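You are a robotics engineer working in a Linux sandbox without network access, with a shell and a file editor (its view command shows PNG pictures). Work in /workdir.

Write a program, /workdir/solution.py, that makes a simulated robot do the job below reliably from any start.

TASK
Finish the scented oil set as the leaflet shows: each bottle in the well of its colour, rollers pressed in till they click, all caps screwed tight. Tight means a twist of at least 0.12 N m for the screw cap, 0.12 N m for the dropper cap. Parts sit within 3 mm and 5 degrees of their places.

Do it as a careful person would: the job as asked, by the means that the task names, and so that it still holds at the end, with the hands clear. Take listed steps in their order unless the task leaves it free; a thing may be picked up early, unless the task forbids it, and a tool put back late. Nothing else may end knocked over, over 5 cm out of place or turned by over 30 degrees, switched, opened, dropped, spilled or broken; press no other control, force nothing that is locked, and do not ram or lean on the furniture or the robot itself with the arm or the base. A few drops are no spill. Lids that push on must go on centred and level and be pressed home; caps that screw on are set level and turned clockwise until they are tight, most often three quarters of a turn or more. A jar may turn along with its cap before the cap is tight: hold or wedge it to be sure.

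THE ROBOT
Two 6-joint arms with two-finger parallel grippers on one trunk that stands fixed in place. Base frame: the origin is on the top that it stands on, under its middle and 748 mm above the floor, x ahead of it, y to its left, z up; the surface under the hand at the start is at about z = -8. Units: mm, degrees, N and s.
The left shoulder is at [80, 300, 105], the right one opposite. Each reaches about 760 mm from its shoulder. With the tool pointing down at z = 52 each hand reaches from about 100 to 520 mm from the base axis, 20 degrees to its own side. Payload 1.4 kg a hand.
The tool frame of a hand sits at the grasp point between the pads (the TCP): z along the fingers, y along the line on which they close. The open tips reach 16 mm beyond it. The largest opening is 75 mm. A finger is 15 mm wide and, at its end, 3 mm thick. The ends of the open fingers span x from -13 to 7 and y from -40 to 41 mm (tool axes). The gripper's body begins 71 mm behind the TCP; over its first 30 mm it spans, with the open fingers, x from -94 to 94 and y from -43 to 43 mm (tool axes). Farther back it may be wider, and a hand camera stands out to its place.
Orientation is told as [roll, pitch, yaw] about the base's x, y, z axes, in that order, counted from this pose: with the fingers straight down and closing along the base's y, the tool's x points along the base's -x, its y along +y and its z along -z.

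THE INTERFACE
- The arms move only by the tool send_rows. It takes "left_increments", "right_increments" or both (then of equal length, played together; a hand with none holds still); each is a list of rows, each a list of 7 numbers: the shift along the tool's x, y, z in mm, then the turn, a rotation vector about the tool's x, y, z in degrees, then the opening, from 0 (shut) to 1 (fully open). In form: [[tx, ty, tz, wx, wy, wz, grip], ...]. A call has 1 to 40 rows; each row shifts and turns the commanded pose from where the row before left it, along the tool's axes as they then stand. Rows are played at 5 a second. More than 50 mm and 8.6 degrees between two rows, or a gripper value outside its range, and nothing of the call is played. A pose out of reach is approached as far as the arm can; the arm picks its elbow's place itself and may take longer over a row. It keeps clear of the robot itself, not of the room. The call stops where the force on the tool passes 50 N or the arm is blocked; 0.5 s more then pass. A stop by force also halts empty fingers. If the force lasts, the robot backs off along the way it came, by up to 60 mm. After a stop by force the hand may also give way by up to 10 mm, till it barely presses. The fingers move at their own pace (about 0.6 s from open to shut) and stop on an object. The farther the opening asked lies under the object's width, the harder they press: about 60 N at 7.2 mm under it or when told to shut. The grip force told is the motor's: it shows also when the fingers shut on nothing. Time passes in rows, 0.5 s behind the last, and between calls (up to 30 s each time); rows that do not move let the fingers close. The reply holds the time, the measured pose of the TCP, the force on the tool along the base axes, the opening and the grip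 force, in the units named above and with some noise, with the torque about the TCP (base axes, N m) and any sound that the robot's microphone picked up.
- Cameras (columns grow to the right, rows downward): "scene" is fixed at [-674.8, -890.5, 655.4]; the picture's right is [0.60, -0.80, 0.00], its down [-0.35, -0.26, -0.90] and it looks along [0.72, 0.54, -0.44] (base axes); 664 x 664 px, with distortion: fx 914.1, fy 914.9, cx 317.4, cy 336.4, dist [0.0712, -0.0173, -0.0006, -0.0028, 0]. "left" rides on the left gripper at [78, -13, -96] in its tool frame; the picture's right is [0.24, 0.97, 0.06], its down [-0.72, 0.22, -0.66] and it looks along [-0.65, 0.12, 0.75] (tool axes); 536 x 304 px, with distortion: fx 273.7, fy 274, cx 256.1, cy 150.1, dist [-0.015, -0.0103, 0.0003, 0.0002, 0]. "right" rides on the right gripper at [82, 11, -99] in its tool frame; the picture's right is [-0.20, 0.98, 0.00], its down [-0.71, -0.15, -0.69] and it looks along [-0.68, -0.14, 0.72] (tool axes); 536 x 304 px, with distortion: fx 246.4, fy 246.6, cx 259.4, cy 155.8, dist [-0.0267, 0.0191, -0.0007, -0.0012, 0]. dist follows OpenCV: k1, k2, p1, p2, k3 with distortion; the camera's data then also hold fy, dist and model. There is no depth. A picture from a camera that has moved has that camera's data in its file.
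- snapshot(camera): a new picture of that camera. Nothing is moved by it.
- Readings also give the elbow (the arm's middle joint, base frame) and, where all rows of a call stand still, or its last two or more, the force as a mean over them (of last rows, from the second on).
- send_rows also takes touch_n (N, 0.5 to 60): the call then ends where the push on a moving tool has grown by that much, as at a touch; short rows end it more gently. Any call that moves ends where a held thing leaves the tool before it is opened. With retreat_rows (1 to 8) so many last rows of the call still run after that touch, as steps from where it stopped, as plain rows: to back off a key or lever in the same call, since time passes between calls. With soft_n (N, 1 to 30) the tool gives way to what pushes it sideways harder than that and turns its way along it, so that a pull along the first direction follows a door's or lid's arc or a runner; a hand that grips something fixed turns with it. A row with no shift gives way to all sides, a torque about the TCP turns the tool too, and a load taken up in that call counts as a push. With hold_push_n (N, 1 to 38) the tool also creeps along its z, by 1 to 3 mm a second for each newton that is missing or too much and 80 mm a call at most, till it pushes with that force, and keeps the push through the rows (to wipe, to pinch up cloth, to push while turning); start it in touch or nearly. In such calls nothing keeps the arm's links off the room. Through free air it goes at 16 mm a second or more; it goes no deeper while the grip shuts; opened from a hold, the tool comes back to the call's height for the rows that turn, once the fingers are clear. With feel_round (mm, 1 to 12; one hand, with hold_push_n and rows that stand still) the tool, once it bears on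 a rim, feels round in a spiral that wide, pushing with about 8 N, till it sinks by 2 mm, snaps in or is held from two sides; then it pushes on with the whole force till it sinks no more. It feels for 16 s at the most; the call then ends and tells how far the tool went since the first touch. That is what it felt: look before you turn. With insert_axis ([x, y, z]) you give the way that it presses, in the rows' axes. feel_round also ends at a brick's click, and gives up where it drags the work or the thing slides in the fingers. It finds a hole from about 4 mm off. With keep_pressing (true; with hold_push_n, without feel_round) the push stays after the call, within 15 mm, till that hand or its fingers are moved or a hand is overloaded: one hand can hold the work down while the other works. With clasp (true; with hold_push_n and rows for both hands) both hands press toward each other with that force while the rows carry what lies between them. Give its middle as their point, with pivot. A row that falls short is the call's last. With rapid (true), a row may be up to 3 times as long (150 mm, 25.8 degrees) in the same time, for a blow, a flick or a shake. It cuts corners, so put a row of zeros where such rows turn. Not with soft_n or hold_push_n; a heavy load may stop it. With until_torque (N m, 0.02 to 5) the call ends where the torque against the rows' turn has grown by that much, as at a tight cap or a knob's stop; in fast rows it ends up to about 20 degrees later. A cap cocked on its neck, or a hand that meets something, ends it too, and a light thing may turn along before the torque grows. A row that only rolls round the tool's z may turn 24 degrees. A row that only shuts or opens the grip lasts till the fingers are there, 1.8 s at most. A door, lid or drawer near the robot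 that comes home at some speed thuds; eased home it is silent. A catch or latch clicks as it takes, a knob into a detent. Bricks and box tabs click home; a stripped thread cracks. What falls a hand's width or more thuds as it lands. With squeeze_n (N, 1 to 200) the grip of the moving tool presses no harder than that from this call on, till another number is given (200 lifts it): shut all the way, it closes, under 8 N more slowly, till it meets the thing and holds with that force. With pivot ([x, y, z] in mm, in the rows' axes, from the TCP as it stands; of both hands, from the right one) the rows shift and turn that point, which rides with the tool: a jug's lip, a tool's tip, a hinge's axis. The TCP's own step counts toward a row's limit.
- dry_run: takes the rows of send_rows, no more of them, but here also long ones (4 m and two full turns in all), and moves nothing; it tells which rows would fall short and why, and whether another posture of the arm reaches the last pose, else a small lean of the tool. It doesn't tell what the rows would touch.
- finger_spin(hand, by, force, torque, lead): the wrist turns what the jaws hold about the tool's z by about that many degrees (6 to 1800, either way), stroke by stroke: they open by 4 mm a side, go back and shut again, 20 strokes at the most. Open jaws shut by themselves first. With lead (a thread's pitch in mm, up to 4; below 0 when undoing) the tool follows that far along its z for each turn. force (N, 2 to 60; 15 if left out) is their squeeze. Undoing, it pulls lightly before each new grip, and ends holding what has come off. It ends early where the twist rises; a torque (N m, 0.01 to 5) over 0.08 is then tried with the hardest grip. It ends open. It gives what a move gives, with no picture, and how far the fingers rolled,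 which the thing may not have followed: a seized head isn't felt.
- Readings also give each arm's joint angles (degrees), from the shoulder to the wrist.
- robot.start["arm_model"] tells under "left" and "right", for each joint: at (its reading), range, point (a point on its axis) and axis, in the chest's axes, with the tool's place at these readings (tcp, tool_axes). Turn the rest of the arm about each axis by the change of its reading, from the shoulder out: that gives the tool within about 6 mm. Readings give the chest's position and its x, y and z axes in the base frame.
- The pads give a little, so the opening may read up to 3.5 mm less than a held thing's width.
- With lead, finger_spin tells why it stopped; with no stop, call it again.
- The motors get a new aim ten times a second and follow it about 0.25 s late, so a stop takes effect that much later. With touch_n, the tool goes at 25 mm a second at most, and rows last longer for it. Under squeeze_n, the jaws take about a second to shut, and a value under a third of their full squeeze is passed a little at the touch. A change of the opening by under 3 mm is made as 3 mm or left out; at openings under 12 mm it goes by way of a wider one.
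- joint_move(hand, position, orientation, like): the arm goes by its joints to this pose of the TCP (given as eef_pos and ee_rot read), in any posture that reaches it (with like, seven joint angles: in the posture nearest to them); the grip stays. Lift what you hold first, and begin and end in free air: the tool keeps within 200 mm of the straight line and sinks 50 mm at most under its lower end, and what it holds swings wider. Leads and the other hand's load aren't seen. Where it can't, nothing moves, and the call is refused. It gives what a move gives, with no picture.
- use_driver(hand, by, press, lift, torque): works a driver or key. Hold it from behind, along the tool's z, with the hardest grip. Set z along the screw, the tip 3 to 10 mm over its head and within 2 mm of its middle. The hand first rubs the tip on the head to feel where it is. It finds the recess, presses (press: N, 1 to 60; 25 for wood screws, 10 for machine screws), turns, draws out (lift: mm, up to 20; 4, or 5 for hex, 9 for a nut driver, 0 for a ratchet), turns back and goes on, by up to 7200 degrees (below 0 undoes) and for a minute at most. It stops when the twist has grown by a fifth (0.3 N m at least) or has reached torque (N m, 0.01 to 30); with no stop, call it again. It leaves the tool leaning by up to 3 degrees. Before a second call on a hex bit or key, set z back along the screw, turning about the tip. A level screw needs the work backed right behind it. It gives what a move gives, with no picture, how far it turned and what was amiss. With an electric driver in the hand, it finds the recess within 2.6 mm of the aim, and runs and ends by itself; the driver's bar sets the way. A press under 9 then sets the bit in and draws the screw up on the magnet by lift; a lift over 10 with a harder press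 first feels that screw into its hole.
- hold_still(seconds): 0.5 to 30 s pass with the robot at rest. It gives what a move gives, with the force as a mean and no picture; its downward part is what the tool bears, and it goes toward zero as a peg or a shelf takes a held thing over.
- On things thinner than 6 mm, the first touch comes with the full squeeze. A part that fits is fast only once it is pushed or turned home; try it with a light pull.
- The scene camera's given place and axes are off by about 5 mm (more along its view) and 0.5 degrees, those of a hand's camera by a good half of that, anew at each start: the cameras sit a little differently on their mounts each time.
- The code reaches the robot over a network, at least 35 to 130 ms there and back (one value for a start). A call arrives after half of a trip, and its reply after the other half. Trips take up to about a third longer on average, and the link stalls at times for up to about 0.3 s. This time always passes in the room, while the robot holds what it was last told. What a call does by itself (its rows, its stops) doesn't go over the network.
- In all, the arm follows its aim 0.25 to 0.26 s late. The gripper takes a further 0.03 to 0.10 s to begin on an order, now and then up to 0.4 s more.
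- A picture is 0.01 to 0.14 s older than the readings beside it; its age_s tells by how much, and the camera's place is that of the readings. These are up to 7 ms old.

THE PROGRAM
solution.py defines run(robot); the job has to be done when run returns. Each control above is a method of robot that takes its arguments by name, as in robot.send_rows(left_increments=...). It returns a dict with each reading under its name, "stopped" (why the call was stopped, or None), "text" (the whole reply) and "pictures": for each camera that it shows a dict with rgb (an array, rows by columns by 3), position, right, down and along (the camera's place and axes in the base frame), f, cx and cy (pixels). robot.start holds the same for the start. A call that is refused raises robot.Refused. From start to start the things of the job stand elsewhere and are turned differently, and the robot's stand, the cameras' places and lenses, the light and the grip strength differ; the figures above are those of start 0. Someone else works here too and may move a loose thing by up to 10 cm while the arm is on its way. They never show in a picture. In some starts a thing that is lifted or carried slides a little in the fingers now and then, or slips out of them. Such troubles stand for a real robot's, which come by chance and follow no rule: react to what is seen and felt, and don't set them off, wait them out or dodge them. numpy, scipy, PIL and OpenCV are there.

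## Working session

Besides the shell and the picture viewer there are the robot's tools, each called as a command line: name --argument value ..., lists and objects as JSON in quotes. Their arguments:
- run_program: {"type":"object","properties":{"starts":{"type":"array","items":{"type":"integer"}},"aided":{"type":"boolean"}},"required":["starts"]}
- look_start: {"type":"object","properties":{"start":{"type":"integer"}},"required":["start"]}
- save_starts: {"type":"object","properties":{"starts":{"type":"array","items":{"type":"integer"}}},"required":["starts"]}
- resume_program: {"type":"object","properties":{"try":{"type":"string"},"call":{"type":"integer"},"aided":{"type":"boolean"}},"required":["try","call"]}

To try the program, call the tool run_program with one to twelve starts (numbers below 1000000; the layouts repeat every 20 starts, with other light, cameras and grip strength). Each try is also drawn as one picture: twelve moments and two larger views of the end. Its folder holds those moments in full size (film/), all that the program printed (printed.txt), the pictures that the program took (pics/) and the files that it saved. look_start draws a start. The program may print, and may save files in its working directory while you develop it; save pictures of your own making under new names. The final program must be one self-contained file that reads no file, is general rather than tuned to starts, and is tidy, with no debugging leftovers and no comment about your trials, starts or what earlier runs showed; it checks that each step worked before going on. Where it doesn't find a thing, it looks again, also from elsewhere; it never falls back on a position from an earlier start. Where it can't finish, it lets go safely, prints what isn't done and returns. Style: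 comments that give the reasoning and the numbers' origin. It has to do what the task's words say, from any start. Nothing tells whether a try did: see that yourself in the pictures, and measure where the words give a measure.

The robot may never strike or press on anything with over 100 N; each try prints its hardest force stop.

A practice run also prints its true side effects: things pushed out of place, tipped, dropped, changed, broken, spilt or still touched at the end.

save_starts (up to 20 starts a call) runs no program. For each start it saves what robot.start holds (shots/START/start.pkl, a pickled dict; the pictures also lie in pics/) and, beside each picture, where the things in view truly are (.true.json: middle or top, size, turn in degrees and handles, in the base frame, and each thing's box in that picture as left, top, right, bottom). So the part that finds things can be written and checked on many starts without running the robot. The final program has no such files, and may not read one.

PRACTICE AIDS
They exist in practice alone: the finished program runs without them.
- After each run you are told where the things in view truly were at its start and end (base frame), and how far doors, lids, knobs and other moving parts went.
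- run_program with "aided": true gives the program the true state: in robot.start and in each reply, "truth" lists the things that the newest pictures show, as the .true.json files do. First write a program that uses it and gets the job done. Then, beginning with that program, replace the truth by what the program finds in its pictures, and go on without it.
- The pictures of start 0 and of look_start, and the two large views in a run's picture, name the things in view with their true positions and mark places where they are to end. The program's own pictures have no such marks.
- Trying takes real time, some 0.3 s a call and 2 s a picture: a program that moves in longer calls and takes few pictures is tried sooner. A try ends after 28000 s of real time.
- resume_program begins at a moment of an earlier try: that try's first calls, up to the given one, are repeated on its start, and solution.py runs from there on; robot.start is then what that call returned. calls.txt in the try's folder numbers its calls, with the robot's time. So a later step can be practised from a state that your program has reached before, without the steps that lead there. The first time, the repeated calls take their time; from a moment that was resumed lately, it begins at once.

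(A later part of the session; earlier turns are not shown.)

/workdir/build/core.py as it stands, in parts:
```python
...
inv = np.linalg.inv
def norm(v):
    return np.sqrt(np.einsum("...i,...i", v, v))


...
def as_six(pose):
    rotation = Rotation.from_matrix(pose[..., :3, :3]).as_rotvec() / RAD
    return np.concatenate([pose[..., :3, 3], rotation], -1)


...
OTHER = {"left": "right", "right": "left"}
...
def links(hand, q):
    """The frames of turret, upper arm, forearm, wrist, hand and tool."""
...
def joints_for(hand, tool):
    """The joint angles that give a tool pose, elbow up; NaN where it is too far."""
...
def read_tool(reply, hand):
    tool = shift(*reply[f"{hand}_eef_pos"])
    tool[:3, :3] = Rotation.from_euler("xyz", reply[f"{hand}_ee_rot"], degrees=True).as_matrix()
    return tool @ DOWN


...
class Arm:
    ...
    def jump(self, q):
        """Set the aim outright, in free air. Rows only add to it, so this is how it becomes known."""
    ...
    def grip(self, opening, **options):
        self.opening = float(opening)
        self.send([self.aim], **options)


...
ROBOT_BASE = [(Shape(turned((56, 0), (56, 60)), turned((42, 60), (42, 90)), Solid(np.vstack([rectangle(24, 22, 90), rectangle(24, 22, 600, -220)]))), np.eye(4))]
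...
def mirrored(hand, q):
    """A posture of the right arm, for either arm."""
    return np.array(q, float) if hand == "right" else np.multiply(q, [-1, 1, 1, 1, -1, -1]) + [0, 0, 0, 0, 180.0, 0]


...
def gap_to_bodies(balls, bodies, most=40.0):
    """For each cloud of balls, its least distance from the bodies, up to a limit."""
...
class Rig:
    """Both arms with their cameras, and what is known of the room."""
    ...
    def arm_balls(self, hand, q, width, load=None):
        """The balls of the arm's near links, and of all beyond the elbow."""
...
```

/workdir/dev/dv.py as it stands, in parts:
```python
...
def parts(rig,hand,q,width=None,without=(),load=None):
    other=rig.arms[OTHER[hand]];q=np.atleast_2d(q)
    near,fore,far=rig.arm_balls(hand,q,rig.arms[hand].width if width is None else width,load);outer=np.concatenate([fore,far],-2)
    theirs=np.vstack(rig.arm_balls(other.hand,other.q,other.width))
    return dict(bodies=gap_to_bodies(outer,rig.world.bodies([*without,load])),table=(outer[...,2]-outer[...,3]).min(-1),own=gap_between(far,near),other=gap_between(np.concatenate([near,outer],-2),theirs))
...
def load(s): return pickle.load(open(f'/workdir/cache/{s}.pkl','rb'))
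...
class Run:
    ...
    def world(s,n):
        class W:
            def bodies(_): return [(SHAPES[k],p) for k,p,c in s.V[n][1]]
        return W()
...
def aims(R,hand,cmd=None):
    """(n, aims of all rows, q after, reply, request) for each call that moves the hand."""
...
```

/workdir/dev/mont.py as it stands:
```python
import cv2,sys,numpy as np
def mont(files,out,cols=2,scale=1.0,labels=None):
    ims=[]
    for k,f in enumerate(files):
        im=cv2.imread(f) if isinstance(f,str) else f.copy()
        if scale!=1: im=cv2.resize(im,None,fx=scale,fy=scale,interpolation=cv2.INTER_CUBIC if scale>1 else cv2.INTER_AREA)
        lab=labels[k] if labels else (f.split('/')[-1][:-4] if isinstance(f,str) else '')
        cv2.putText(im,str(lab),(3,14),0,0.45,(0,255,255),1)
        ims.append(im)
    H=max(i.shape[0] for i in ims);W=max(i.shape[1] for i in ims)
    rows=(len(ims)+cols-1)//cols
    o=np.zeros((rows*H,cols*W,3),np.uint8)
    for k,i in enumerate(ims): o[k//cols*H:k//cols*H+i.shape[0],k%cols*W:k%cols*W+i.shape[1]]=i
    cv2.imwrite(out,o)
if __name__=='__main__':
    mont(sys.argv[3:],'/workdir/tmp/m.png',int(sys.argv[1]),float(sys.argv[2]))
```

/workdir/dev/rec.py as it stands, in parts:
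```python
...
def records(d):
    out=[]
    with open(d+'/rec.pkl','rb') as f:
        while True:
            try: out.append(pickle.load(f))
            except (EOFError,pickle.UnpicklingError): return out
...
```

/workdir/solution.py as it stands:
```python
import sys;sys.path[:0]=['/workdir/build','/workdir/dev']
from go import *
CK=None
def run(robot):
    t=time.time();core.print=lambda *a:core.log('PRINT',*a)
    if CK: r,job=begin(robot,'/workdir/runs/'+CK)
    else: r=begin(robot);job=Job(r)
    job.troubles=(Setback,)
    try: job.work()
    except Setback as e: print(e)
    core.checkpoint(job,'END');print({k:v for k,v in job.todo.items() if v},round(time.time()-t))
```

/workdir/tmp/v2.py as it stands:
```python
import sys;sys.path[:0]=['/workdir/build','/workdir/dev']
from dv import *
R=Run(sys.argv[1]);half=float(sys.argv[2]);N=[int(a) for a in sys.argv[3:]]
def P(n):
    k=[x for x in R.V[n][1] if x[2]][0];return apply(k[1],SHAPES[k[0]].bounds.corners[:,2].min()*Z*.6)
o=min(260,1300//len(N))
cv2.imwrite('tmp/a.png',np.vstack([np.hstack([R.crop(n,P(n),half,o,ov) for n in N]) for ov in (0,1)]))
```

```bash
cd /workdir && cat > tmp/s_probe.py <<'E'
import sys;sys.path[:0]=['/workdir/build','/workdir/dev']
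from dv import *
def run(robot):
    rig=Rig(robot);rng=np.random.default_rng(int(abs(robot.start['left_eef_pos'][2])*10));out=[]
    rig.world.x[rig.world.slots['left']['base']]=0;rig.world.x[rig.world.slots['right']['base']]=0
    for h,a in rig.arms.items(): a.jump(mirrored(h,[0,-5,100,80,90,0]))
    for h,a in rig.arms.items(): a.grip(25);a.jump(mirrored(h,[-40,-25,110,70,90,0]))
    def probe(h,path):
        a=rig.arms[h];tools=links(h,np.vstack([a.aim,path]))[-1]
        rows=[[*s,a.opening/75] for s in as_six(inv(tools[:-1])@tools[1:]).tolist()]
        try: r=robot.dry_run(**{h+'_increments':rows})
        except robot.Refused as e: r={'text':'REFUSED '+str(e)}
        out.append((h,path,rig.arms[OTHER[h]].q,r['text']));return r
    h='left'
    for goal in ([-88,46,92,51,18,86],[-53,23,89,69,89,-56],mirrored('left',[-105,-37,155,47,59,-73])):
        goal=np.array(goal,float);mid=goal.copy();mid[1:3]=-10,100
        r=probe(h,np.vstack([np.linspace(rig.arms[h].aim,mid,9)[1:],np.linspace(mid,goal,31)[1:]]))
        print(list(r));print(r['text'][:900])
E
cp tmp/s_probe.py solution.py
```

```text
(no output)
```

run_program --starts '[0]' --aided true

```text
start 0: the program ran to its end; ended at 7 s after 9 calls; force stops 0; side effects: none; picture: runs/023_start0/film.png
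truly, at the start (base frame, mm): lavender oil bottle middle [445.0, -69.0, 25.0], turned -160.0 degrees; rose oil bottle middle [180.0, -6.0, 25.0], turned -168.0 degrees; mint oil bottle middle [222.0, 9.0, 25.0], turned -88.0 degrees; marigold oil bottle middle [388.0, 117.0, 27.0], turned -35.0 degrees; screw cap middle [122.0, -543.0, 3.0], turned 76.0 degrees; roller insert middle [416.0, -208.0, -1.0], turned -83.0 degrees; screw cap middle [310.0, -224.0, 3.0], turned -91.0 degrees; roller insert middle [221.0, -379.0, -1.0], turned -42.0 degrees; screw cap middle [203.0, -531.0, 3.0], turned -143.0 degrees; dropper cap middle [335.0, -338.0, 4.0], turned -168.0 degrees; leaflet middle [561.0, -281.0, 133.0], turned -109.0 degrees; camomile jar middle [712.0, 309.0, 67.0], turned -70.0 degrees; mint jar middle [559.0, -597.0, 67.0], turned -170.0 degrees
truly, at the end (base frame, mm): lavender oil bottle middle [445.0, -69.0, 25.0], turned -160.0 degrees; rose oil bottle middle [180.0, -6.0, 25.0], turned -168.0 degrees; mint oil bottle middle [222.0, 9.0, 25.0], turned -88.0 degrees; marigold oil bottle middle [388.0, 117.0, 27.0], turned -35.0 degrees; screw cap middle [122.0, -543.0, 3.0], turned 76.0 degrees; roller insert middle [416.0, -208.0, -1.0], turned -83.0 degrees; screw cap middle [310.0, -224.0, 3.0], turned -91.0 degrees; roller insert middle [221.0, -379.0, -1.0], turned -42.0 degrees; screw cap middle [203.0, -531.0, 3.0], turned -143.0 degrees; dropper cap middle [335.0, -338.0, 4.0], turned -168.0 degrees; lavender jar middle [423.0, -712.0, 62.0], turned -133.0 degrees; leaflet middle [561.0, -281.0, 133.0], turned -109.0 degrees; mint jar middle [559.0, -597.0, 67.0], turned -170.0 degrees
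['stopped', 'text', 'left hand would fall short', 'truth', 'pictures']
left hand would fall short: row 37, 38 (row 37: the arm would meet the robot's body; short by 13.0 mm and 2.0 degrees; no clear posture reaches the last pose from here; it does with the tool turned by [-4.0, 11.0, -9.0] degrees about the base axes)
['stopped', 'text', 'every row is in reach', 'truth', 'pictures']
every row is in reach
['stopped', 'text', 'every row is in reach', 'truth', 'pictures']
every row is in reach
```

```bash
cd /workdir && python3 - <<'E'
s=open('tmp/s_probe.py').read()
s=s[:s.index("    h='left'\n")]+'''
    def gaps(h,q):
        p=parts(rig,h,q);return p
    def goals(h,key,n,lo=-35,hi=12):
        G=[]
        while len(G)<n:
            q=rng.uniform(JOINT_LOW+1,JOINT_HIGH-1,(100,6));p=gaps(h,q);t=links(h,q)[-1]
            ok=(p['table']>0)&(p[key]>lo)&(p[key]<hi)&(t[:,2,2]<0.3)&(t[:,2,3]<300)&(t[:,0,3]>-60)
            for k in ('bodies','own','other'):
                if k!=key: ok&=p[k]>25
            G+=list(q[ok])
        return G[:n]
    def two(h,goal):
        mid=goal.copy();mid[1:3]=-10,80
        probe(h,np.vstack([np.linspace(rig.arms[h].aim,mid,7)[1:],mid+np.outer(1-np.linspace(1,0,35)[1:]**1.6,goal-mid)]))
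    for h in SIDE:
        for key in ('bodies','own'):
            for g in goals(h,key,70,-25,35): two(h,g)
    for h in SIDE:
        o=OTHER[h]
        for qo in ([45,5,90,60,60,40],[20,10,95,70,120,-60],[70,15,85,30,90,0]):
            rig.arms[o].jump(mirrored(o,qo))
            for g in goals(h,'other',40,-25,30): two(h,g)
        rig.arms[o].jump(mirrored(o,[-40,-25,110,70,90,0]))
    pickle.dump((out,rig.world.mounts,robot.start),open('probe.pkl','wb'))
'''
open('tmp/s_probe.py','w').write(s)
E
cp tmp/s_probe.py solution.py
```

```text
(no output)
```

run_program --starts '[5,3]' --aided true

```text
start 5: the program ran to its end; ended at 72 s after 534 calls; force stops 0; side effects: none; picture: runs/024_start5/film.png
truly, at the start (base frame, mm): lavender oil bottle middle [82.0, 125.0, 29.0], turned 166.0 degrees; rose oil bottle middle [167.0, 189.0, 29.0], turned -163.0 degrees; mint oil bottle middle [166.0, 32.0, 29.0], turned -67.0 degrees; marigold oil bottle middle [299.0, 151.0, 31.0], turned 115.0 degrees; roller insert middle [147.0, -155.0, 2.0], turned 68.0 degrees; screw cap middle [148.0, -206.0, 6.0], turned -37.0 degrees; roller insert middle [92.0, -447.0, 2.0], turned -30.0 degrees; screw cap middle [204.0, -377.0, 6.0], turned -100.0 degrees; roller insert middle [138.0, -87.0, 2.0], turned -105.0 degrees; screw cap middle [372.0, -311.0, 6.0], turned -54.0 degrees; dropper cap middle [328.0, -72.0, 7.0], turned 7.0 degrees; camomile jar middle [568.0, 393.0, 71.0], turned -110.0 degrees; leaflet middle [554.0, -126.0, 127.0], turned -99.0 degrees; mint jar middle [606.0, -473.0, 71.0], turned -70.0 degrees; lavender jar middle [544.0, -624.0, 60.0], turned -46.0 degrees
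truly, at the end (base frame, mm): lavender oil bottle middle [82.0, 125.0, 29.0], turned 166.0 degrees; rose oil bottle middle [167.0, 189.0, 29.0], turned -163.0 degrees; mint oil bottle middle [166.0, 32.0, 29.0], turned -67.0 degrees; marigold oil bottle middle [299.0, 151.0, 31.0], turned 115.0 degrees; roller insert middle [147.0, -155.0, 2.0], turned 68.0 degrees; screw cap middle [148.0, -206.0, 6.0], turned -37.0 degrees; roller insert middle [92.0, -447.0, 2.0], turned -30.0 degrees; screw cap middle [204.0, -377.0, 6.0], turned -100.0 degrees; roller insert middle [138.0, -87.0, 2.0], turned -105.0 degrees; screw cap middle [372.0, -311.0, 6.0], turned -54.0 degrees; dropper cap middle [328.0, -72.0, 7.0], turned 7.0 degrees; camomile jar middle [568.0, 393.0, 71.0], turned -110.0 degrees; lavender jar middle [544.0, -624.0, 60.0], turned -46.0 degrees; mint jar middle [606.0, -473.0, 71.0], turned -70.0 degrees

start 3: the program ran to its end; ended at 60 s after 534 calls; force stops 0; side effects: none; picture: runs/024_start3/film.png
truly, at the start (base frame, mm): lavender oil bottle middle [404.0, 75.0, 30.0], turned -34.0 degrees; rose oil bottle middle [507.0, 371.0, 30.0], turned -45.0 degrees; mint oil bottle middle [284.0, 151.0, 30.0], turned -83.0 degrees; marigold oil bottle middle [195.0, 109.0, 32.0], turned -91.0 degrees; roller insert middle [431.0, -180.0, 4.0], turned 157.0 degrees; screw cap middle [422.0, -70.0, 8.0], turned -55.0 degrees; roller insert middle [513.0, 9.0, 4.0], turned 23.0 degrees; screw cap middle [233.0, -187.0, 8.0], turned -13.0 degrees; roller insert middle [252.0, 108.0, 4.0], turned -117.0 degrees; screw cap middle [231.0, 46.0, 8.0], turned 73.0 degrees; dropper cap middle [337.0, -124.0, 9.0], turned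 139.0 degrees; mint jar middle [686.0, -288.0, 68.0], turned -154.0 degrees; lavender jar middle [642.0, -456.0, 60.0], turned -39.0 degrees; leaflet middle [649.0, 26.0, 128.0], turned -89.0 degrees
truly, at the end (base frame, mm): lavender oil bottle middle [404.0, 75.0, 30.0], turned -34.0 degrees; rose oil bottle middle [507.0, 371.0, 30.0], turned -45.0 degrees; mint oil bottle middle [284.0, 151.0, 30.0], turned -83.0 degrees; marigold oil bottle middle [195.0, 109.0, 32.0], turned -91.0 degrees; roller insert middle [431.0, -180.0, 4.0], turned 157.0 degrees; screw cap middle [422.0, -70.0, 8.0], turned -55.0 degrees; roller insert middle [513.0, 9.0, 4.0], turned 23.0 degrees; screw cap middle [233.0, -187.0, 8.0], turned -13.0 degrees; roller insert middle [252.0, 108.0, 4.0], turned -117.0 degrees; screw cap middle [231.0, 46.0, 8.0], turned 73.0 degrees; dropper cap middle [337.0, -124.0, 9.0], turned 139.0 degrees; lavender jar middle [642.0, -456.0, 60.0], turned -39.0 degrees
```

```bash
cd /workdir && cat > tmp/g2.py <<'E'
import sys;sys.path[:0]=['/workdir/build','/workdir/dev']
from dv import *
import re
class Fake:
    def __init__(s,st): s.start=st
DATA=[]
for d in ('024_start5','024_start3'):
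    out,mounts,st=pickle.load(open(f'/workdir/runs/{d}/probe.pkl','rb'));rig=Rig(Fake(st));rig.world.x[1:]=0
    for h,path,qo,t in out:
        m=re.search(r'fall short: row ([\d, ]+).*?\(row (\d+): ([^;]*);',t)
        DATA.append(dict(rig=rig,h=h,path=path,qo=qo,row=int(m[2])-1 if m else None,first=int(m[1].split(',')[0])-1 if m else None,why=m[3] if m else t[:30],t=t))
def P(x,q):
    x['rig'].arms[OTHER[x['h']]].q=x['qo'];x['rig'].arms[OTHER[x['h']]].width=25;return parts(x['rig'],x['h'],q,25)
if __name__=='__main__':
    print(collections.Counter(x['why'] for x in DATA))
    for why in set(x['why'] for x in DATA):
        S=[x for x in DATA if x['why']==why and x['row'] is not None and x['row']>6]
        if 'meet' in why:
            G=np.array([[v[0] for k,v in P(x,x['path'][x['row']]).items() if k!='table'] for x in S])
            print(why,len(S))
            for k in range(3): g=G[G.argmin(1)==k,k];print('  ',('bodies','own','other')[k],len(g),np.percentile(g,[0,5,25,50,75,95,100]) if len(g) else '')
    S=[x for x in DATA if x['why'].startswith('every')]
    G=np.array([[v.min() for k,v in P(x,x['path']).items() if k!='table'] for x in S]);print('free',np.percentile(G,[0,1,3,10],axis=0).T)
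E
python3 tmp/g2.py
```

```text
Counter({'every row is in reach': 653, 'the arm would meet the other arm': 295, "the arm would meet the robot's body": 92})
the arm would meet the other arm 249
   bodies 3 [27.  28.3 33.5 40.  40.  40.  40. ]
   own 0 
   other 246 [-47.85 -33.75 -20.62 -10.58  -0.23  17.42  36.7 ]
the arm would meet the robot's body 56
   bodies 56 [-24.39 -20.42 -11.97  -7.58   3.05  10.33  40.  ]
   own 0 
   other 0 
free [[-17.7  -12.55  -5.59  10.89]
 [-21.93 -16.    -5.4   11.86]
 [-39.77 -34.25 -22.98  -7.82]]
```

```bash
cd /workdir && cat > tmp/g3.py <<'E'
exec(open('tmp/g2.py').read().split("if __name__")[0])
S=[x for x in DATA if 'body' in x['why']]
rows=[]
for x in S:
    q=x['path'][x['row']];h=x['h'];B=np.vstack(x['rig'].arm_balls(h,q,25))
    g=np.array([gap_to_bodies(B[:,None],[b],200) for b in ROBOT_BASE]);g[1+(h=='right'),:4]=999
    b,i=np.unravel_index(g.argmin(),g.shape)
    rows.append((x['row']>6,b,i,round(g.min()),(B[i]*[1,-SIDE[h],1,1]).round().astype(int).tolist(),mirrored(h,q).round().astype(int).tolist(),x['row']))
for r in sorted(rows)[::2]: print(*r[1:])
print(len(B),[len(b) for b in LINK_BALLS],len(FINGER_BALLS),len(PALM_BALLS))
E
python3 tmp/g3.py
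```

```text
0 18 -22 [-94, -1, 311, 2] [132, -10, 80, 76, 102, -82] 5
0 45 -26 [-177, -5, 517, 10] [138, -10, 80, 2, 122, -19] 5
0 48 -8 [-95, -24, 359, 10] [126, -10, 80, 75, 109, -88] 5
0 53 27 [-120, -61, 381, 12] [143, -10, 80, 76, 112, 38] 5
0 59 -17 [-95, -6, 328, 2] [136, -10, 80, 74, 112, -71] 5
0 85 -24 [-136, 8, 425, 10] [118, -10, 80, 50, 71, -44] 5
0 90 13 [-83, -8, 401, 12] [104, -10, 80, 47, 69, -104] 5
0 91 -9 [-106, -24, 412, 17] [136, -10, 83, 57, 170, -27] 6
0 91 -2 [-84, -20, 379, 17] [130, -8, 81, 62, 159, -47] 6
0 93 -10 [-106, -29, 409, 17] [129, -10, 80, 67, 129, -34] 5
0 95 -3 [-132, -36, 420, 17] [136, -10, 80, 70, 140, -76] 5
0 111 -14 [-97, -25, 377, 17] [118, -10, 80, 54, 113, 17] 5
0 115 -24 [-149, -8, 473, 17] [134, -10, 80, 25, 149, 31] 5
0 119 64 [-61, -114, 548, 39] [121, -10, 80, -28, 117, -106] 5
0 121 -24 [-208, -13, 506, 28] [137, -10, 80, -7, 160, 35] 5
0 121 -18 [-69, -19, 330, 28] [110, -12, 85, 39, 133, 33] 4
0 121 -13 [-172, -6, 582, 28] [116, -10, 80, 14, 119, 108] 5
0 121 87 [-96, -76, 660, 28] [103, -10, 84, -59, 110, 74] 6
0 16 -23 [-36, -48, 289, 49] [111, -18, 140, -2, 159, -53] 26
0 16 -13 [-121, -58, 465, 49] [127, -9, 88, 51, 163, -72] 8
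0 16 -8 [-35, -20, 332, 49] [109, -14, 118, 40, 167, -91] 17
0 16 4 [-44, -34, 381, 49] [111, -11, 98, 77, 146, -49] 16
0 20 -5 [-21, 17, 187, 2] [71, 5, 122, 38, 16, 78] 24
0 27 1 [-69, 25, 316, 3] [97, -15, 93, 50, 75, 47] 11
0 54 6 [-24, -6, 219, 2] [73, -11, 114, 51, 36, 63] 17
0 54 10 [-54, -12, 298, 2] [80, -5, 86, 79, 45, 48] 9
0 57 -3 [-44, 21, 234, 2] [79, -10, 112, 37, 37, 26] 23
0 72 0 [-16, 20, 190, 3] [78, -10, 127, 26, 16, -104] 38
0 90 4 [-61, 29, 326, 12] [101, -14, 102, 27, 76, -103] 25
0 91 -15 [-14, 14, 182, 17] [85, 7, 116, 32, 39, -71] 33
0 91 -9 [-40, 19, 259, 17] [106, 10, 76, 79, 113, -63] 13
0 93 3 [-11, -34, 222, 17] [100, -17, 117, 55, 96, -80] 26
0 95 -8 [-93, 31, 351, 17] [111, -13, 100, 24, 106, -58] 12
0 111 -10 [-25, 11, 223, 17] [92, -4, 107, 49, 82, 33] 28
0 117 -13 [-65, -48, 357, 39] [123, -18, 125, -26, 154, -44] 27
0 118 -12 [-109, -35, 467, 39] [124, -4, 92, -23, 165, -66] 11
0 119 -16 [-69, -37, 362, 39] [113, -4, 121, -76, 162, 40] 17
0 120 -13 [15, 26, 141, 25] [93, 9, 156, -73, 94, -89] 37
0 121 -24 [45, 5, 85, 28] [91, 0, 120, 28, 146, 48] 33
0 121 -20 [-24, -28, 221, 28] [86, 12, 93, 58, 76, 35] 24
0 121 -11 [-47, -20, 298, 28] [96, -9, 87, 81, 123, 88] 9
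0 121 -9 [-50, -12, 310, 28] [83, -11, 119, -5, 59, 71] 34
0 121 -6 [-88, 44, 292, 28] [107, -23, 131, -36, 126, 37] 24
0 121 -4 [-86, -14, 406, 28] [96, -28, 121, 11, 93, 108] 17
0 121 0 [-139, -20, 540, 28] [103, -12, 87, 2, 91, 94] 7
0 124 -13 [-22, 22, 175, 13] [98, -14, 138, -5, 128, 69] 38
127 [1, 6, 7, 3] 37 30
```

```bash
cd /workdir && python3 - <<'E'
s=open('tmp/s_probe.py').read()
i=s.index("    def gaps(h,q)");j=s.index("    pickle.dump")
s=s[:i]+'''
    def G3(h,q):
        near,fore,far=rig.arm_balls(h,q,25);o=np.concatenate([fore,far],-2)
        g=[gap_to_bodies(o,[b],80) for b in ROBOT_BASE]
        if h=='right': g=[g[0],g[2],g[1]]
        return np.array(g),(o[...,2]-o[...,3]).min(-1)
    def goals(h,k,n):
        G=[]
        while len(G)<n:
            q=rng.uniform(JOINT_LOW+1,JOINT_HIGH-1,(600,6));t=links(h,q)[-1]
            q=q[(t[:,2,2]<-0.2)&(t[:,2,3]<130)&(t[:,2,3]>0)&(t[:,0,3]>-20)]
            if not len(q): continue
            g,tab=G3(h,q);G+=list(q[(tab>-5)&(g[k]>-15)&(g[k]<25)&(np.delete(g,k,0).min(0)>45)])
        return G[:n]
    def two(h,goal,mid=None):
        if mid is None: mid=goal.copy();mid[1:3]=goal[1]-15,goal[2]-20;mid[0]-=np.sign(mid[0])*15
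        probe(h,np.vstack([np.linspace(rig.arms[h].aim,mid,7)[1:],np.linspace(mid,goal,35)[1:]]))
    for h in SIDE:
        for k in range(3):
            for g in goals(h,k,50): two(h,g)
    c=np.array([-105,-35.5,153,47,59,-73.])
    for k in range(6):
        for sg in (1,-1):
            d=np.eye(6)[k]*sg*10;two('right',c+d,c-d)
'''+s[j:]
open('tmp/s_probe.py','w').write(s)
E
cp tmp/s_probe.py solution.py
```

```text
(no output)
```

run_program --starts '[5]' --aided true

```text
start 5: the program ran to its end; ended at 33 s after 318 calls; force stops 0; side effects: none; picture: runs/025_start5/film.png
truly, at the start (base frame, mm): lavender oil bottle middle [82.0, 125.0, 29.0], turned 166.0 degrees; rose oil bottle middle [167.0, 189.0, 29.0], turned -163.0 degrees; mint oil bottle middle [166.0, 32.0, 29.0], turned -67.0 degrees; marigold oil bottle middle [299.0, 151.0, 31.0], turned 115.0 degrees; roller insert middle [147.0, -155.0, 2.0], turned 68.0 degrees; screw cap middle [148.0, -206.0, 6.0], turned -37.0 degrees; roller insert middle [92.0, -447.0, 2.0], turned -30.0 degrees; screw cap middle [204.0, -377.0, 6.0], turned -100.0 degrees; roller insert middle [138.0, -87.0, 2.0], turned -105.0 degrees; screw cap middle [372.0, -311.0, 6.0], turned -54.0 degrees; dropper cap middle [328.0, -72.0, 7.0], turned 7.0 degrees; camomile jar middle [568.0, 393.0, 71.0], turned -110.0 degrees; leaflet middle [554.0, -126.0, 127.0], turned -99.0 degrees; mint jar middle [606.0, -473.0, 71.0], turned -70.0 degrees; lavender jar middle [544.0, -624.0, 60.0], turned -46.0 degrees
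truly, at the end (base frame, mm): lavender oil bottle middle [82.0, 125.0, 29.0], turned 166.0 degrees; rose oil bottle middle [167.0, 189.0, 29.0], turned -163.0 degrees; mint oil bottle middle [166.0, 32.0, 29.0], turned -67.0 degrees; marigold oil bottle middle [299.0, 151.0, 31.0], turned 115.0 degrees; roller insert middle [147.0, -155.0, 2.0], turned 68.0 degrees; screw cap middle [148.0, -206.0, 6.0], turned -37.0 degrees; roller insert middle [92.0, -447.0, 2.0], turned -30.0 degrees; screw cap middle [204.0, -377.0, 6.0], turned -100.0 degrees; roller insert middle [138.0, -87.0, 2.0], turned -105.0 degrees; screw cap middle [372.0, -311.0, 6.0], turned -54.0 degrees; dropper cap middle [328.0, -72.0, 7.0], turned 7.0 degrees; camomile jar middle [568.0, 393.0, 71.0], turned -110.0 degrees; lavender jar middle [544.0, -624.0, 60.0], turned -46.0 degrees; mint jar middle [606.0, -473.0, 71.0], turned -70.0 degrees
```

```bash
cd /workdir && sed -i "s/for d in ('024_start5','024_start3')/for d in (sys.argv[1:] or ('024_start5','024_start3'))/" tmp/g2.py && cat > tmp/g4.py <<'E'
exec(open('tmp/g2.py').read().split("if __name__")[0])
def G(x,q):
    h=x['h'];B=np.vstack(x['rig'].arm_balls(h,q,25))
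    g=np.array([gap_to_bodies(B[:,None],[b],200) for b in ROBOT_BASE]);g[:,:7]=999
    if h=='right': g=g[[0,2,1]]
    return g,B
for k in range(3):
    S=[x for i,x in enumerate(DATA[:300]) if i//50%3==k];print(k,collections.Counter(x['why'] for x in S))
    hit=[];free=[]
    for x in S:
        if x['row'] and x['row']>6:
            g,B=G(x,x['path'][x['row']]);i=g[k].argmin();hit.append((round(g[k].min()),int(i),*(B[i,:3]*[1,-SIDE[x['h']],1]).round().astype(int).tolist()))
        elif x['row'] is None:
            g,B=G(x,x['path'][-1]);free.append((round(g[k].min()),int(g[k].argmin())))
    print(' hit',sorted(hit)[-14:]);print(' free',sorted(free)[:14])
for x in DATA[300:]: print(x['path'][5],x['why'][-12:],x['row'],x['t'][:70])
E
python3 tmp/g4.py 025_start5
```

```text
0 Counter({'every row is in reach': 78, "the arm would meet the robot's body": 19, 'the arm would meet the other arm': 3})
 hit [(-11, 16, 1, -25, 241), (-9, 85, 3, 17, 141), (-7, 53, -31, -22, 231), (-7, 90, 11, -15, 133), (-5, 53, -34, -21, 243), (-5, 56, 10, 11, 112), (-4, 54, 4, -3, 129), (-3, 54, 3, -1, 134), (-2, 23, 19, 19, 102), (0, 17, 7, -3, 133), (0, 19, 1, 3, 145), (7, 121, -28, 57, 186), (74, 119, 28, 79, 366), (85, 106, 54, 124, 267)]
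 free [(-12, 14), (-12, 91), (-12, 120), (-12, 121), (-11, 95), (-11, 121), (-11, 121), (-9, 16), (-8, 121), (-7, 105), (-6, 121), (-3, 110), (-3, 111), (-3, 121)]
1 Counter({'every row is in reach': 65, "the arm would meet the robot's body": 33, 'joint 4 at its end (1 is at the shoulder)': 2})
 hit [(7, 115, 48, -342, 134), (9, 121, 112, -209, 52), (10, 54, 53, -176, 26), (10, 121, 102, -398, 53), (12, 82, 83, -236, 131), (13, 73, 121, -360, 74), (14, 41, 122, -237, 120), (19, 56, 89, -408, 36), (20, 121, 52, -345, 158), (32, 121, 73, -330, 170), (33, 121, 117, -300, 171), (39, 73, 149, -319, 149), (40, 45, 86, -392, 151), (41, 115, 15, -391, 168)]
 free [(-12, 95), (-7, 121), (-6, 121), (-3, 91), (-3, 116), (-3, 116), (-2, 118), (-1, 116), (-1, 121), (-1, 121), (0, 91), (1, 90), (2, 56), (2, 100)]
2 Counter({'every row is in reach': 59, 'the arm would meet the other arm': 36, "the arm would meet the robot's body": 4, 'the arm is stretched': 1})
 hit [(63, 19, 145, 194, 172), (69, 54, 116, 196, 180), (72, 54, 100, 264, 183), (74, 17, 70, 215, 185), (74, 121, 154, 179, 212), (76, 54, 150, 343, 188), (78, 17, 53, 237, 189), (91, 54, 197, 239, 202), (95, 56, 80, 251, 207), (101, 121, 73, 283, 239), (129, 56, 147, 239, 241), (148, 121, 229, 142, 286), (164, 54, 123, 211, 276), (180, 121, 192, 206, 318)]
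 free [(-8, 121), (-5, 117), (-5, 121), (-3, 115), (-3, 121), (-2, 77), (-1, 95), (-1, 121), (0, 121), (2, 115), (3, 121), (3, 121), (3, 121), (4, 56)]
[-115.   -35.5  153.    47.    59.   -73. ]  is in reach None every row is in reach
[-95.  -35.5 153.   47.   59.  -73. ]  is in reach None every row is in reach
[-105.   -45.5  153.    47.    59.   -73. ]  is in reach None every row is in reach
[-105.   -25.5  153.    47.    59.   -73. ] robot's body 5 right hand would fall short: row 6 (row 6: the arm would meet the robo
[-105.   -35.5  143.    47.    59.   -73. ] robot's body 26 right hand would fall short: row 27, 28, 29, 30, 31, 32, 33, 34, 35, 3
[-105.   -35.5  163.    47.    59.   -73. ] robot's body 4 right hand would fall short: row 5, 6, 7, 8, 9, 10, 11, 12, 13, 14, 15
[-105.   -35.5  153.    37.    59.   -73. ] robot's body 36 right hand would fall short: row 37 (row 37: the arm would meet the ro
[-105.   -35.5  153.    57.    59.   -73. ] robot's body 5 right hand would fall short: row 6 (row 6: the arm would meet the robo
[-105.   -35.5  153.    47.    49.   -73. ]  is in reach None every row is in reach
[-105.   -35.5  153.    47.    69.   -73. ]  is in reach None every row is in reach
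[-105.   -35.5  153.    47.    59.   -83. ]  is in reach None every row is in reach
[-105.   -35.5  153.    47.    59.   -63. ]  is in reach None every row is in reach
```

```bash
cd /workdir && cat > tmp/g5.py <<'E'
import sys;sys.path[:0]=['/workdir/build','/workdir/dev']
from dv import *
class Fake:
    def __init__(s,st): s.start=st
for d,n,h in (('022_start0',696,'left'),('022_start5',255,'left'),('022_start5',499,'right'),('022_start3',464,'left')):
    R=records('/workdir/runs/'+d);rig=Rig(Fake(R[0]));rig.world.x[1:]=0
    a=[x for x in aims(R[:n+1],h)][-1];r=R[n][2];o=OTHER[h]
    qo=joints_for(o,read_tool(r,o));rig.arms[o].q=qo;rig.arms[o].width=r[o+'_grip_width']
    q=a[1][-1] if n!=464 else a[1][18]
    if n==696: q=a[2]
    print(d,n,q,a[2],'width',r[h+'_grip_width'],{k:v.round() for k,v in parts(rig,h,q,r[h+'_grip_width']).items()})
    B=np.vstack(rig.arm_balls(h,q,r[h+'_grip_width']));g=np.array([gap_to_bodies(B[:,None],[b],200) for b in ROBOT_BASE]);g[:,:7]=999
    print('   ',g.min(1).round(),g.argmin(1),B[g.min(0).argmin()].round())
    rig.arms[h].q=q;print('   other',qo.round(),{k:v.round() for k,v in parts(rig,o,qo).items()})
    if n==464: print(a[1][::3].round(),aims(R[:n],h)[-1][2].round())
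E
python3 tmp/g5.py; dev/lg 022_start3 370 470 | grep -v finger | head -120
```

```text
022_start0 696 [-86.42  42.47  90.43  51.86  19.25  85.77] [-86.42  42.47  90.43  51.86  19.25  85.77] width 13.2 {'bodies': array([35.]), 'table': array([18.]), 'own': array([146.]), 'other': array([28.])}
    [ 38. 170.  35.] [119   7  16] [  89. -166.   99.   49.]
   other [-40. -27. 111.  69.  89.   1.] {'bodies': array([40.]), 'table': array([172.]), 'own': array([37.]), 'other': array([28.])}
022_start5 255 [-52.91  23.29  88.64  69.25  89.2  -55.43] [-52.56  22.54  88.83  69.18  89.02 -55.67] width 24.4 {'bodies': array([40.]), 'table': array([56.]), 'own': array([146.]), 'other': array([-4.])}
    [ 81. 124. 130.] [121 115 111] [150. -19. 174.  28.]
   other [ 19.  12. 104.  73.  40. -46.] {'bodies': array([40.]), 'table': array([85.]), 'own': array([76.]), 'other': array([-4.])}
022_start5 499 [-106.42  -34.72  153.15   50.88   59.16  -75.09] [-105.32  -34.72  152.68   47.44   58.69  -72.87] width 25.6 {'bodies': array([16.]), 'table': array([4.]), 'own': array([8.]), 'other': array([329.])}
    [149. 200.  16.] [ 7  7 36] [  63. -432.   36.    5.]
   other [ 38. -25. 109.  71.  89.  -2.] {'bodies': array([40.]), 'table': array([175.]), 'own': array([39.]), 'other': array([329.])}
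022_start3 464 [-16.36   2.1  126.99  49.41 127.74  12.48] [ -9.97   2.32 128.52  50.64 117.28   1.27] width 13.4 {'bodies': array([39.]), 'table': array([30.]), 'own': array([32.]), 'other': array([-24.])}
    [172.  39. 200.] [ 54 121   7] [172. 231. 132.  28.]
   other [ 63.  22.  90.  16. 101.  34.] {'bodies': array([40.]), 'table': array([113.]), 'own': array([146.]), 'other': array([-24.])}
[[ 21.   7. 133.  48. 158. -78.]
 [ 16.   5. 134.  45. 151. -70.]
 [ 10.   4. 133.  46. 146. -54.]
 [  3.   4. 131.  47. 142. -37.]
 [ -3.   3. 130.  48. 137. -21.]
 [-10.   3. 128.  49. 132.  -4.]
 [-16.   2. 127.  49. 128.  12.]
 [-23.   2. 126.  50. 123.  29.]
 [-29.   1. 124.  51. 118.  45.]
 [-36.   0. 123.  52. 114.  62.]
 [-43.  -0. 121.  53. 109.  78.]] [ 21.   8. 133.  50. 162. -77.]
370 measure bottle rose -.25
370 CHECKPOINT JOB roller real 475 cpu 53
370 plan roller [246. 109. 7.] 10.92 left lean 64 slack 11 w 14 5.43 5.52 6 lavender
373 left roller [.38 .39 .97] 138 1 [.02 .16 .01 -.14 0. 0.]
375 left roller [.38 .39 .97] 127 1 [-.01 .04 -.05 .13 -0. -0.]
375 settle 0 [.87 .38 -1.42 -.02 -.39 -.06]
377 left roller [.39 .51 .6] 121 1 [.03 -.01 -.03 -.2 0. 0.]
378 settle 1 [-.02 -.22 -.32 0. -0. .61]
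379 gripped 13.8 14.27
384 right lavender [.46 .56 .68] 140 0 [.06 -.07 -0. .02 -.01 -.09]
384 right roller [.35 .36 .95] 60 1 [.62 -.13 .51 -.03 -.21 .01]
385 left lavender [.31 .37 .73] 34 20 [.74 .16 -.07 -.06 .16 -.38]
385 left roller [.32 .34 .88] 60 43 [-.63 .74 .59 -.13 -4.21 -.02]
386 settle 1 [-.57 -.94 .22 -.15 -.12 -.6]
387 right lavender [.43 .56 .59] 135 0 [.01 -.01 -0. -0. -.04 .03]
387 right roller [.33 .33 .95] 66 1 [.12 .01 -.04 -0. -.09 .01]
387 settle 0 [-.23 -.89 .65 -.31 -.13 -.51]
388 lower 8.64 8.84 [-1.49 -1.07 .28 .57 -.43] 
389 lower 8.64 9.08 [-.32 -.44 .94 .23 -.43] 
390 lower 7.44 7.51 [-.56 -.03 .96 .16 -.34] 
391 lower 7.44 8.91 [.2 -.17 .88 -0. -.38] 
392 lower 6.24 6.91 [-.78 -.35 .77 .83 -.03] 
393 lower 6.24 7.57 [1.5 .59 1.17 -.18 .05] 
394 lower 6.24 7.35 [1.18 .36 1.05 -.07 .08] 
395 lower 6.24 7.25 [1.17 .05 1.05 -.11 -.03] 
396 lower 6.24 6.21 [.62 -.22 1.1 .22 .03] 
397 lower 5.04 7.1 [-.75 -.55 1. .03 -.35] 
398 lower 5.04 7.32 [-1.09 -.65 .92 .48 -.25] 
399 lower 5.04 7.31 [-.42 -.37 .95 .3 -.23] 
400 lower 3.84 6.55 [.02 .34 1.2 .91 .11] 
401 lower 2.64 6.41 [-.57 .45 1.27 .44 -.08] 
402 lower 1.44 6.49 [-.8 .75 1.32 .14 -.14] 
403 tap [0. 0.] 6.12 [.72 -.4]
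404 tap [-.33 .3] 4.74 [-.42 -.84]
405 lower 3.54 5.23 [.21 -.36 .59 .11 -.36] 
406 lower 2.34 4.7 [-.9 .05 1.25 .57 -.32] 
407 lower 1.14 4.65 [1.78 .82 1.58 -.05 -.26] 
408 lower -.06 4.64 [-1.07 -.19 2.18 -.04 -.58] 
410 right lavender [.39 .54 .53] 140 2 [.02 -.05 -0. -.01 -.04 .05]
410 right roller [.3 .31 .95] 60 0 [-.04 .01 .56 -.01 -.41 -0.]
411 left lavender [.25 .38 .44] 40 0 [.04 -.02 -0. .02 -.05 -.01]
411 left roller [.23 .31 .57] 67 0 [0. 0. 0. 0. -0. -0.]
413 settle 2 [-.16 .43 -.65 .03 .28 -.12]
414 right lavender [.39 .53 .53] 137 1 [.01 -.03 -0. -0. -.03 .04]
414 right roller [.34 .35 .95] 67 2 [.15 -.01 -.19 -.04 .44 0.]
414 settle 0 [-.24 .31 -.73 .41 .6 -.06]
415 lower 10.01 10.38 [-.06 .47 .25 .35 .01] 
416 lower 8.81 9.01 [1.04 .7 -.01 -.37 .09] 
417 lower 8.81 8.57 [-1.17 .26 -.16 -.1 -.15] 
418 lower 8.81 8.7 [-1.02 -.49 -.17 0. -.15] 
419 lower 8.81 8.7 [-1.11 -.19 -.18 .04 -.05] 
420 lower 8.81 9.02 [1.34 .66 -0. -.3 .08] 
421 lower 8.81 9.48 [.15 .32 -.18 .11 .17] 
422 lower 7.61 7.88 [-.69 .42 -.13 .29 .2] 
423 lower 7.61 8.16 [-.43 .31 -0. -.33 -.02] 
424 lower 6.41 7.75 [-.5 -.32 -.21 -.26 .05] 
425 lower 5.21 7.79 [-.76 -.37 .1 -.04 .17] 
426 lower 5.21 7.95 [-1.14 -.06 1.02 .47 .31] 
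427 lower 5.21 8.13 [-1.6 -.04 1.12 -.01 .13] 
428 lower 5.21 8.13 [-1.4 .15 1.11 .02 .14] 
429 lower 5.21 8.12 [-1.27 -.09 1. .11 .15] 
430 lower 5.21 8.1 [-1.19 -.11 .88 .23 .18] 
431 lower 5.21 8.1 [-1.19 -.11 .88 .23 .18] 
432 lower 5.21 8.1 [-1.19 -.11 .88 .23 .18] 
433 lower 5.21 8.17 [-.91 .16 .73 .29 .28] 
434 lower 4.01 7.78 [-.84 -.04 .7 .43 .31] 
435 lower 2.81 7.71 [-.74 .38 .8 .48 .41] 
436 tap [0. 0.] 4.74 [-.86 -1.33]
437 lower 3.54 4.94 [1.66 .47 .44 -.74 .41] 
438 lower 2.34 4.6 [.09 .55 .8 .17 .46] 
439 lower 1.14 5.0 [-.89 .17 .91 .06 .24] 
440 lower -.06 4.63 [-.78 .17 1. .16 .24] 
442 right lavender [.42 .54 .59] 130 1 [.01 -.02 -0. -.01 -.01 0.]
442 right roller [.31 .32 .95] 65 1 [.34 -.01 -.47 .01 1.18 0.]
443 left lavender [.28 .4 .48] 50 5 [.12 .03 -.01 .01 -.05 -.04]
443 left roller [.26 .31 .68] 60 30 [-.45 .56 .52 -.33 -3.43 -0.]
445 settle 2 [.23 .03 .65 -.08 .05 -.12]
446 right lavender [.42 .54 .61] 136 1 [-0. -.02 0. .01 -0. -.03]
446 right roller [.32 .33 .95] 68 0 [-0. .04 -.02 -.02 .28 0.]
446 settle 0 [.58 .52 .91 .11 .15 -.05]
447 lower 8.37 8.81 [-1.87 -.28 -.12 .25 -.42] 
448 lower 8.37 9.11 [-1.96 .12 -.14 .35 -.31] 
449 lower 8.37 9.01 [.06 -.22 .04 .07 -.19] 
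450 lower 7.17 8.03 [-.54 -.92 .14 .09 -.43] 
451 lower 7.17 8.23 [-.2 .23 .13 .13 -.15] 
452 lower 5.97 8.42 [-.42 -.15 .2 -.39 -.34] 
453 lower 4.77 8.04 [-1.08 -.62 .7 .49 -.13] 
454 lower 4.77 8.2 [.28 -.23 1.65 .31 -.11] 
455 lower 3.57 8.11 [-.81 .6 1.78 .16 -.13] 
456 tap [0. 0.] 6.87 [.06 -.48]
457 tap [-.33 .3] 5.45 [-.92 -.67]
458 lower 4.25 5.88 [.79 .43 .72 -.26 .14] 
459 lower 3.05 5.26 [.05 .26 .76 .25 .14] 
460 lower 1.85 5.18 [-0. .15 .66 .24 .06] 
461 lower .65 5.44 [-.77 .51 1.11 .56 .07] 
464 STOP ['left hand out of reach, approached as far as the arm can: row 19 (row 19: the arm would meet the other arm; short by 3.0 mm and 6.0 degrees
464 PRINT Setback: the left arm was stopped: left hand out of reach, approached as far as the arm can
464 SETBACK the left arm was stopped: left hand out of reach, approached as far as the arm can
```

```bash
cd /workdir && cat > tmp/g6.py <<'E'
import sys;sys.argv[1:]=['024_start5','024_start3','025_start5']
exec(open('tmp/g2.py').read().split("if __name__")[0])
names=['tur']+['up%d'%i for i in range(6)]+['fo%d'%i for i in range(7)]+['w0','w1','w2']+['fin']*74+['palm']*25+['h0','h1','h2','h3','gm','cam']+['br']*9
def F(x,q):
    h=x['h'];r=x['rig'];A=np.vstack(r.arm_balls(h,q,25));B=np.vstack(r.arm_balls(OTHER[h],x['qo'],25))
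    d=lambda A,B:norm(A[:,None,:3]-B[:,:3])-A[:,3:]-B[:,3]
    o=d(A,B);i,j=np.unravel_index(o.argmin(),o.shape);res=[(o.min(),names[i],'O'+names[j],i,j)]
    o=d(A[14:],A[:7]);i,j=np.unravel_index(o.argmin(),o.shape);res.append((o.min(),names[i+14],names[j],i+14,j))
    g=np.array([gap_to_bodies(A[7:,None],[b],200) for b in ROBOT_BASE])
    if h=='right': g=g[[0,2,1]]
    b,i=np.unravel_index(g.argmin(),g.shape);res.append((g.min(),names[i+7],('post','base','Obase')[b],i+7,b))
    return min(res)
hit=collections.defaultdict(list);free=collections.defaultdict(list)
for x in DATA:
    if 'meet' in x['why'] and x['row']>6 and x['row']==x['first']:
        g=F(x,x['path'][x['row']]);hit[g[1].rstrip('0123456') if g[1][0]!='w' else g[1],g[2].rstrip('0123456') if 'w' not in g[2] else g[2]].append(round(g[0]))
for k,v in sorted(hit.items(),key=lambda kv:-max(kv[1])):
    if max(v)>0: print(k,len(v),sorted(v)[::-1][:7],'min',min(v))
E
python3 tmp/g6.py
```

```text
('cam', 'post') 17 [65, 27, 0, -4, -4, -6, -6] min -24
('fin', 'Ofo') 38 [47, 41, 37, 33, 30, 30, 29] min -24
('fin', 'Oup') 14 [38, 17, 16, 15, 8, 1, -5] min -19
('palm', 'Ofo') 15 [34, -1, -11, -13, -17, -18, -20] min -38
('fin', 'Obase') 1 [25] min 25
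('palm', 'Oup') 7 [23, 17, 7, 7, 2, -1, -10] min -10
('w2', 'Ofo') 8 [23, 1, -11, -14, -18, -22, -25] min -32
('w2', 'Oup') 5 [23, 4, -21, -27, -42] min -42
('cam', 'Ofo') 18 [21, 3, -1, -3, -8, -15, -18] min -47
('up', 'Opalm') 19 [18, 15, 14, 13, 11, 11, 10] min -10
('fo', 'Ow2') 6 [17, 12, 10, 1, -4, -11] min -11
('fin', 'post') 25 [15, 11, 10, 10, 9, 6, 4] min -12
('fo', 'Opalm') 6 [15, 10, 4, 1, -2, -3] min -3
('palm', 'Ocam') 2 [13, -41] min -41
('palm', 'tur') 15 [13, -6, -16, -18, -20, -21, -21] min -34
('up', 'Ofin') 8 [12, 9, 9, 8, 8, 8, 8] min 5
('cam', 'base') 3 [10, 9, 9] min 9
('fin', 'Otur') 9 [9, -1, -8, -8, -9, -9, -10] min -17
('fin', 'Ow1') 15 [8, 5, 2, -5, -8, -9, -13] min -30
('palm', 'post') 11 [7, 3, -2, -7, -8, -9, -10] min -15
('fo', 'Ofin') 1 [7] min 7
('h', 'post') 6 [6, -8, -9, -12, -13, -16] min -16
('w2', 'post') 8 [4, -2, -8, -10, -11, -13, -19] min -23
('gm', 'post') 2 [1, -13] min -13
('fin', 'Ow2') 13 [1, 0, 0, -2, -3, -4, -4] min -23
```

```bash
cd /workdir && python3 tmp/v2.py 022_start3 22 384 385 410 411 442 443
```

```text
(no output)
```

View /workdir/tmp/a.png

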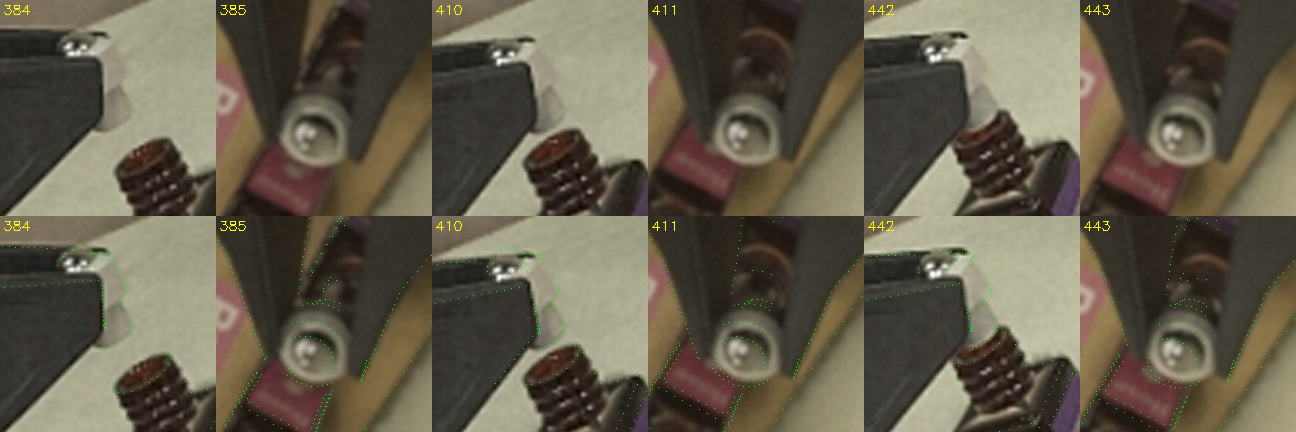

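```bash
cd /workdir && dev/lg 022_start16 238 396 | grep -v finger | awk 'NR<22 || (NR>22 && $1<330 && NR%7==0) || $1>=330' | head -120
```

```text
238 measure bottle rose .03
238 CHECKPOINT JOB bottle real 370 cpu 76
238 plan mint [221. 188. 29.] 13.53 left lean 0 slack 11 w 23 7.29 7.16 3 mint
241 left mint [.3 .41 .53] 235 6 [.37 -.31 -.06 0. 0. .2]
243 left mint [.32 .44 .53] 234 9 [.09 -.04 -.02 0. 0. .11]
243 settle 0 [.58 -1.01 -1.04 -.62 .04 .41]
245 left mint [.38 .53 .51] 243 2 [-.02 -.01 .02 0. 0. .09]
248 settle 3 [.09 -.33 -.46 .1 .09 .16]
249 gripped 22.8 22.92
254 right mint [.34 .54 .4] 154 17 [.02 -.12 -4.81 .48 -.19 -.38]
255 left mint [.36 .4 .82] 166 56 [-.12 .55 2.29 -1.78 .57 -.22]
263 settle 7 [3.11 -1.64 2.53 -.25 -.4 .21]
264 right mint [.35 .54 .44] 157 1 [-.02 -.06 .16 -0. -.03 -.16]
272 settle 7 [2.23 -1. 1.76 -.14 -.08 -.02]
273 right mint [.36 .54 .45] 156 0 [.02 -.04 .08 -.01 -.02 -.14]
281 settle 7 [1.99 -1. 1.83 -.15 -.04 .09]
282 lower 20.82 18.67 [1.99 -1.02 -.05 -.03 .3] 
283 lower 20.82 18.65 [2.29 -2.13 .04 .08 .9] 
284 lower 20.82 19.2 [1.7 -1.27 -.03 .22 .18] 
285 lower 20.82 19.38 [1.88 -1.48 0. .25 .18] 
286 lower 20.82 19.23 [2.02 -1.06 -.05 .19 .18] 
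293 lower 20.82 19.31 [2.09 -1.38 -.11 .23 .31] 
300 lower 20.82 19.31 [2.09 -1.38 -.11 .23 .31] 
307 lower 20.82 19.31 [2.09 -1.38 -.11 .23 .31] 
314 lower 20.82 19.31 [2.09 -1.38 -.11 .23 .31] 
321 lower 14.22 12.48 [-.08 -.17 .25 .98 .23] 
328 lower -6.78 -.77 [-.08 .21 -.48 .52 -.2] 
334 left mint [.38 .59 .41] 152 0 [.12 .23 -.48 0. 0. -.62]
336 left mint [.36 .47 .57] 149 1 [-.4 .04 .14 0. 0. .2]
337 measure bottle mint -.34
337 CHECKPOINT JOB bottle real 467 cpu 79
337 plan marigold [286. 456. 29.] 13.47 left lean 0 slack 11 w 31 7.36 7.11 2 marigold
340 left marigold [.53 .57 .86] 256 3 [.17 -.12 -.03 0. 0. .14]
342 left marigold [.55 .64 .73] 266 0 [-.04 .02 -.02 0. 0. -0.]
343 settle 1 [-.29 .07 .12 -.04 -.71 .15]
345 left marigold [.48 .63 .57] 261 0 [-.01 -.03 -.02 0. 0. .02]
346 settle 1 [-.25 -.07 -.34 -.01 -.3 .29]
347 gripped 30.4 30.54
352 right marigold [.44 .49 .8] 170 20 [4.48 -.24 -2.4 .29 .33 -.46]
353 left marigold [.44 .46 .92] 201 18 [-.07 .6 -.65 -.8 .03 -.32]
361 settle 7 [5.08 -5.35 5.48 -.85 -1.47 -.12]
362 right marigold [.44 .48 .85] 169 109 [-1.91 .09 .52 .05 .67 -.05]
370 settle 7 [4.05 -4.59 3.92 -.37 -.84 -.15]
371 right marigold [.45 .49 .85] 167 38 [-.92 .01 .1 .04 .21 .18]
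379 settle 7 [4.91 -4.23 4.7 -.78 -.56 .12]
380 lower 16.74 16.12 [4.82 -3.54 -.41 -.22 .37] 
381 lower 13.74 15.74 [4.53 -3.3 -.42 -.12 .13] 
382 lower 10.74 15.12 [4.99 .15 .4 -.35 .13] 
382 down marigold 15.12
388 left marigold [.16 .22 .5] 186 0 [-0. -0. 0. 0. 0. 0.]
390 left marigold [.08 .25 .1] 185 0 [-0. -0. 0. 0. 0. 0.]
392 left marigold [.05 .16 .12] 180 0 [-0. 0. 0. 0. 0. 0.]
394 left marigold [.04 .1 .14] 193 0 [-0. 0. 0. 0. 0. 0.]
394 PRINT Setback: the marigold isn't where it was
394 SETBACK the marigold isn't where it was
```

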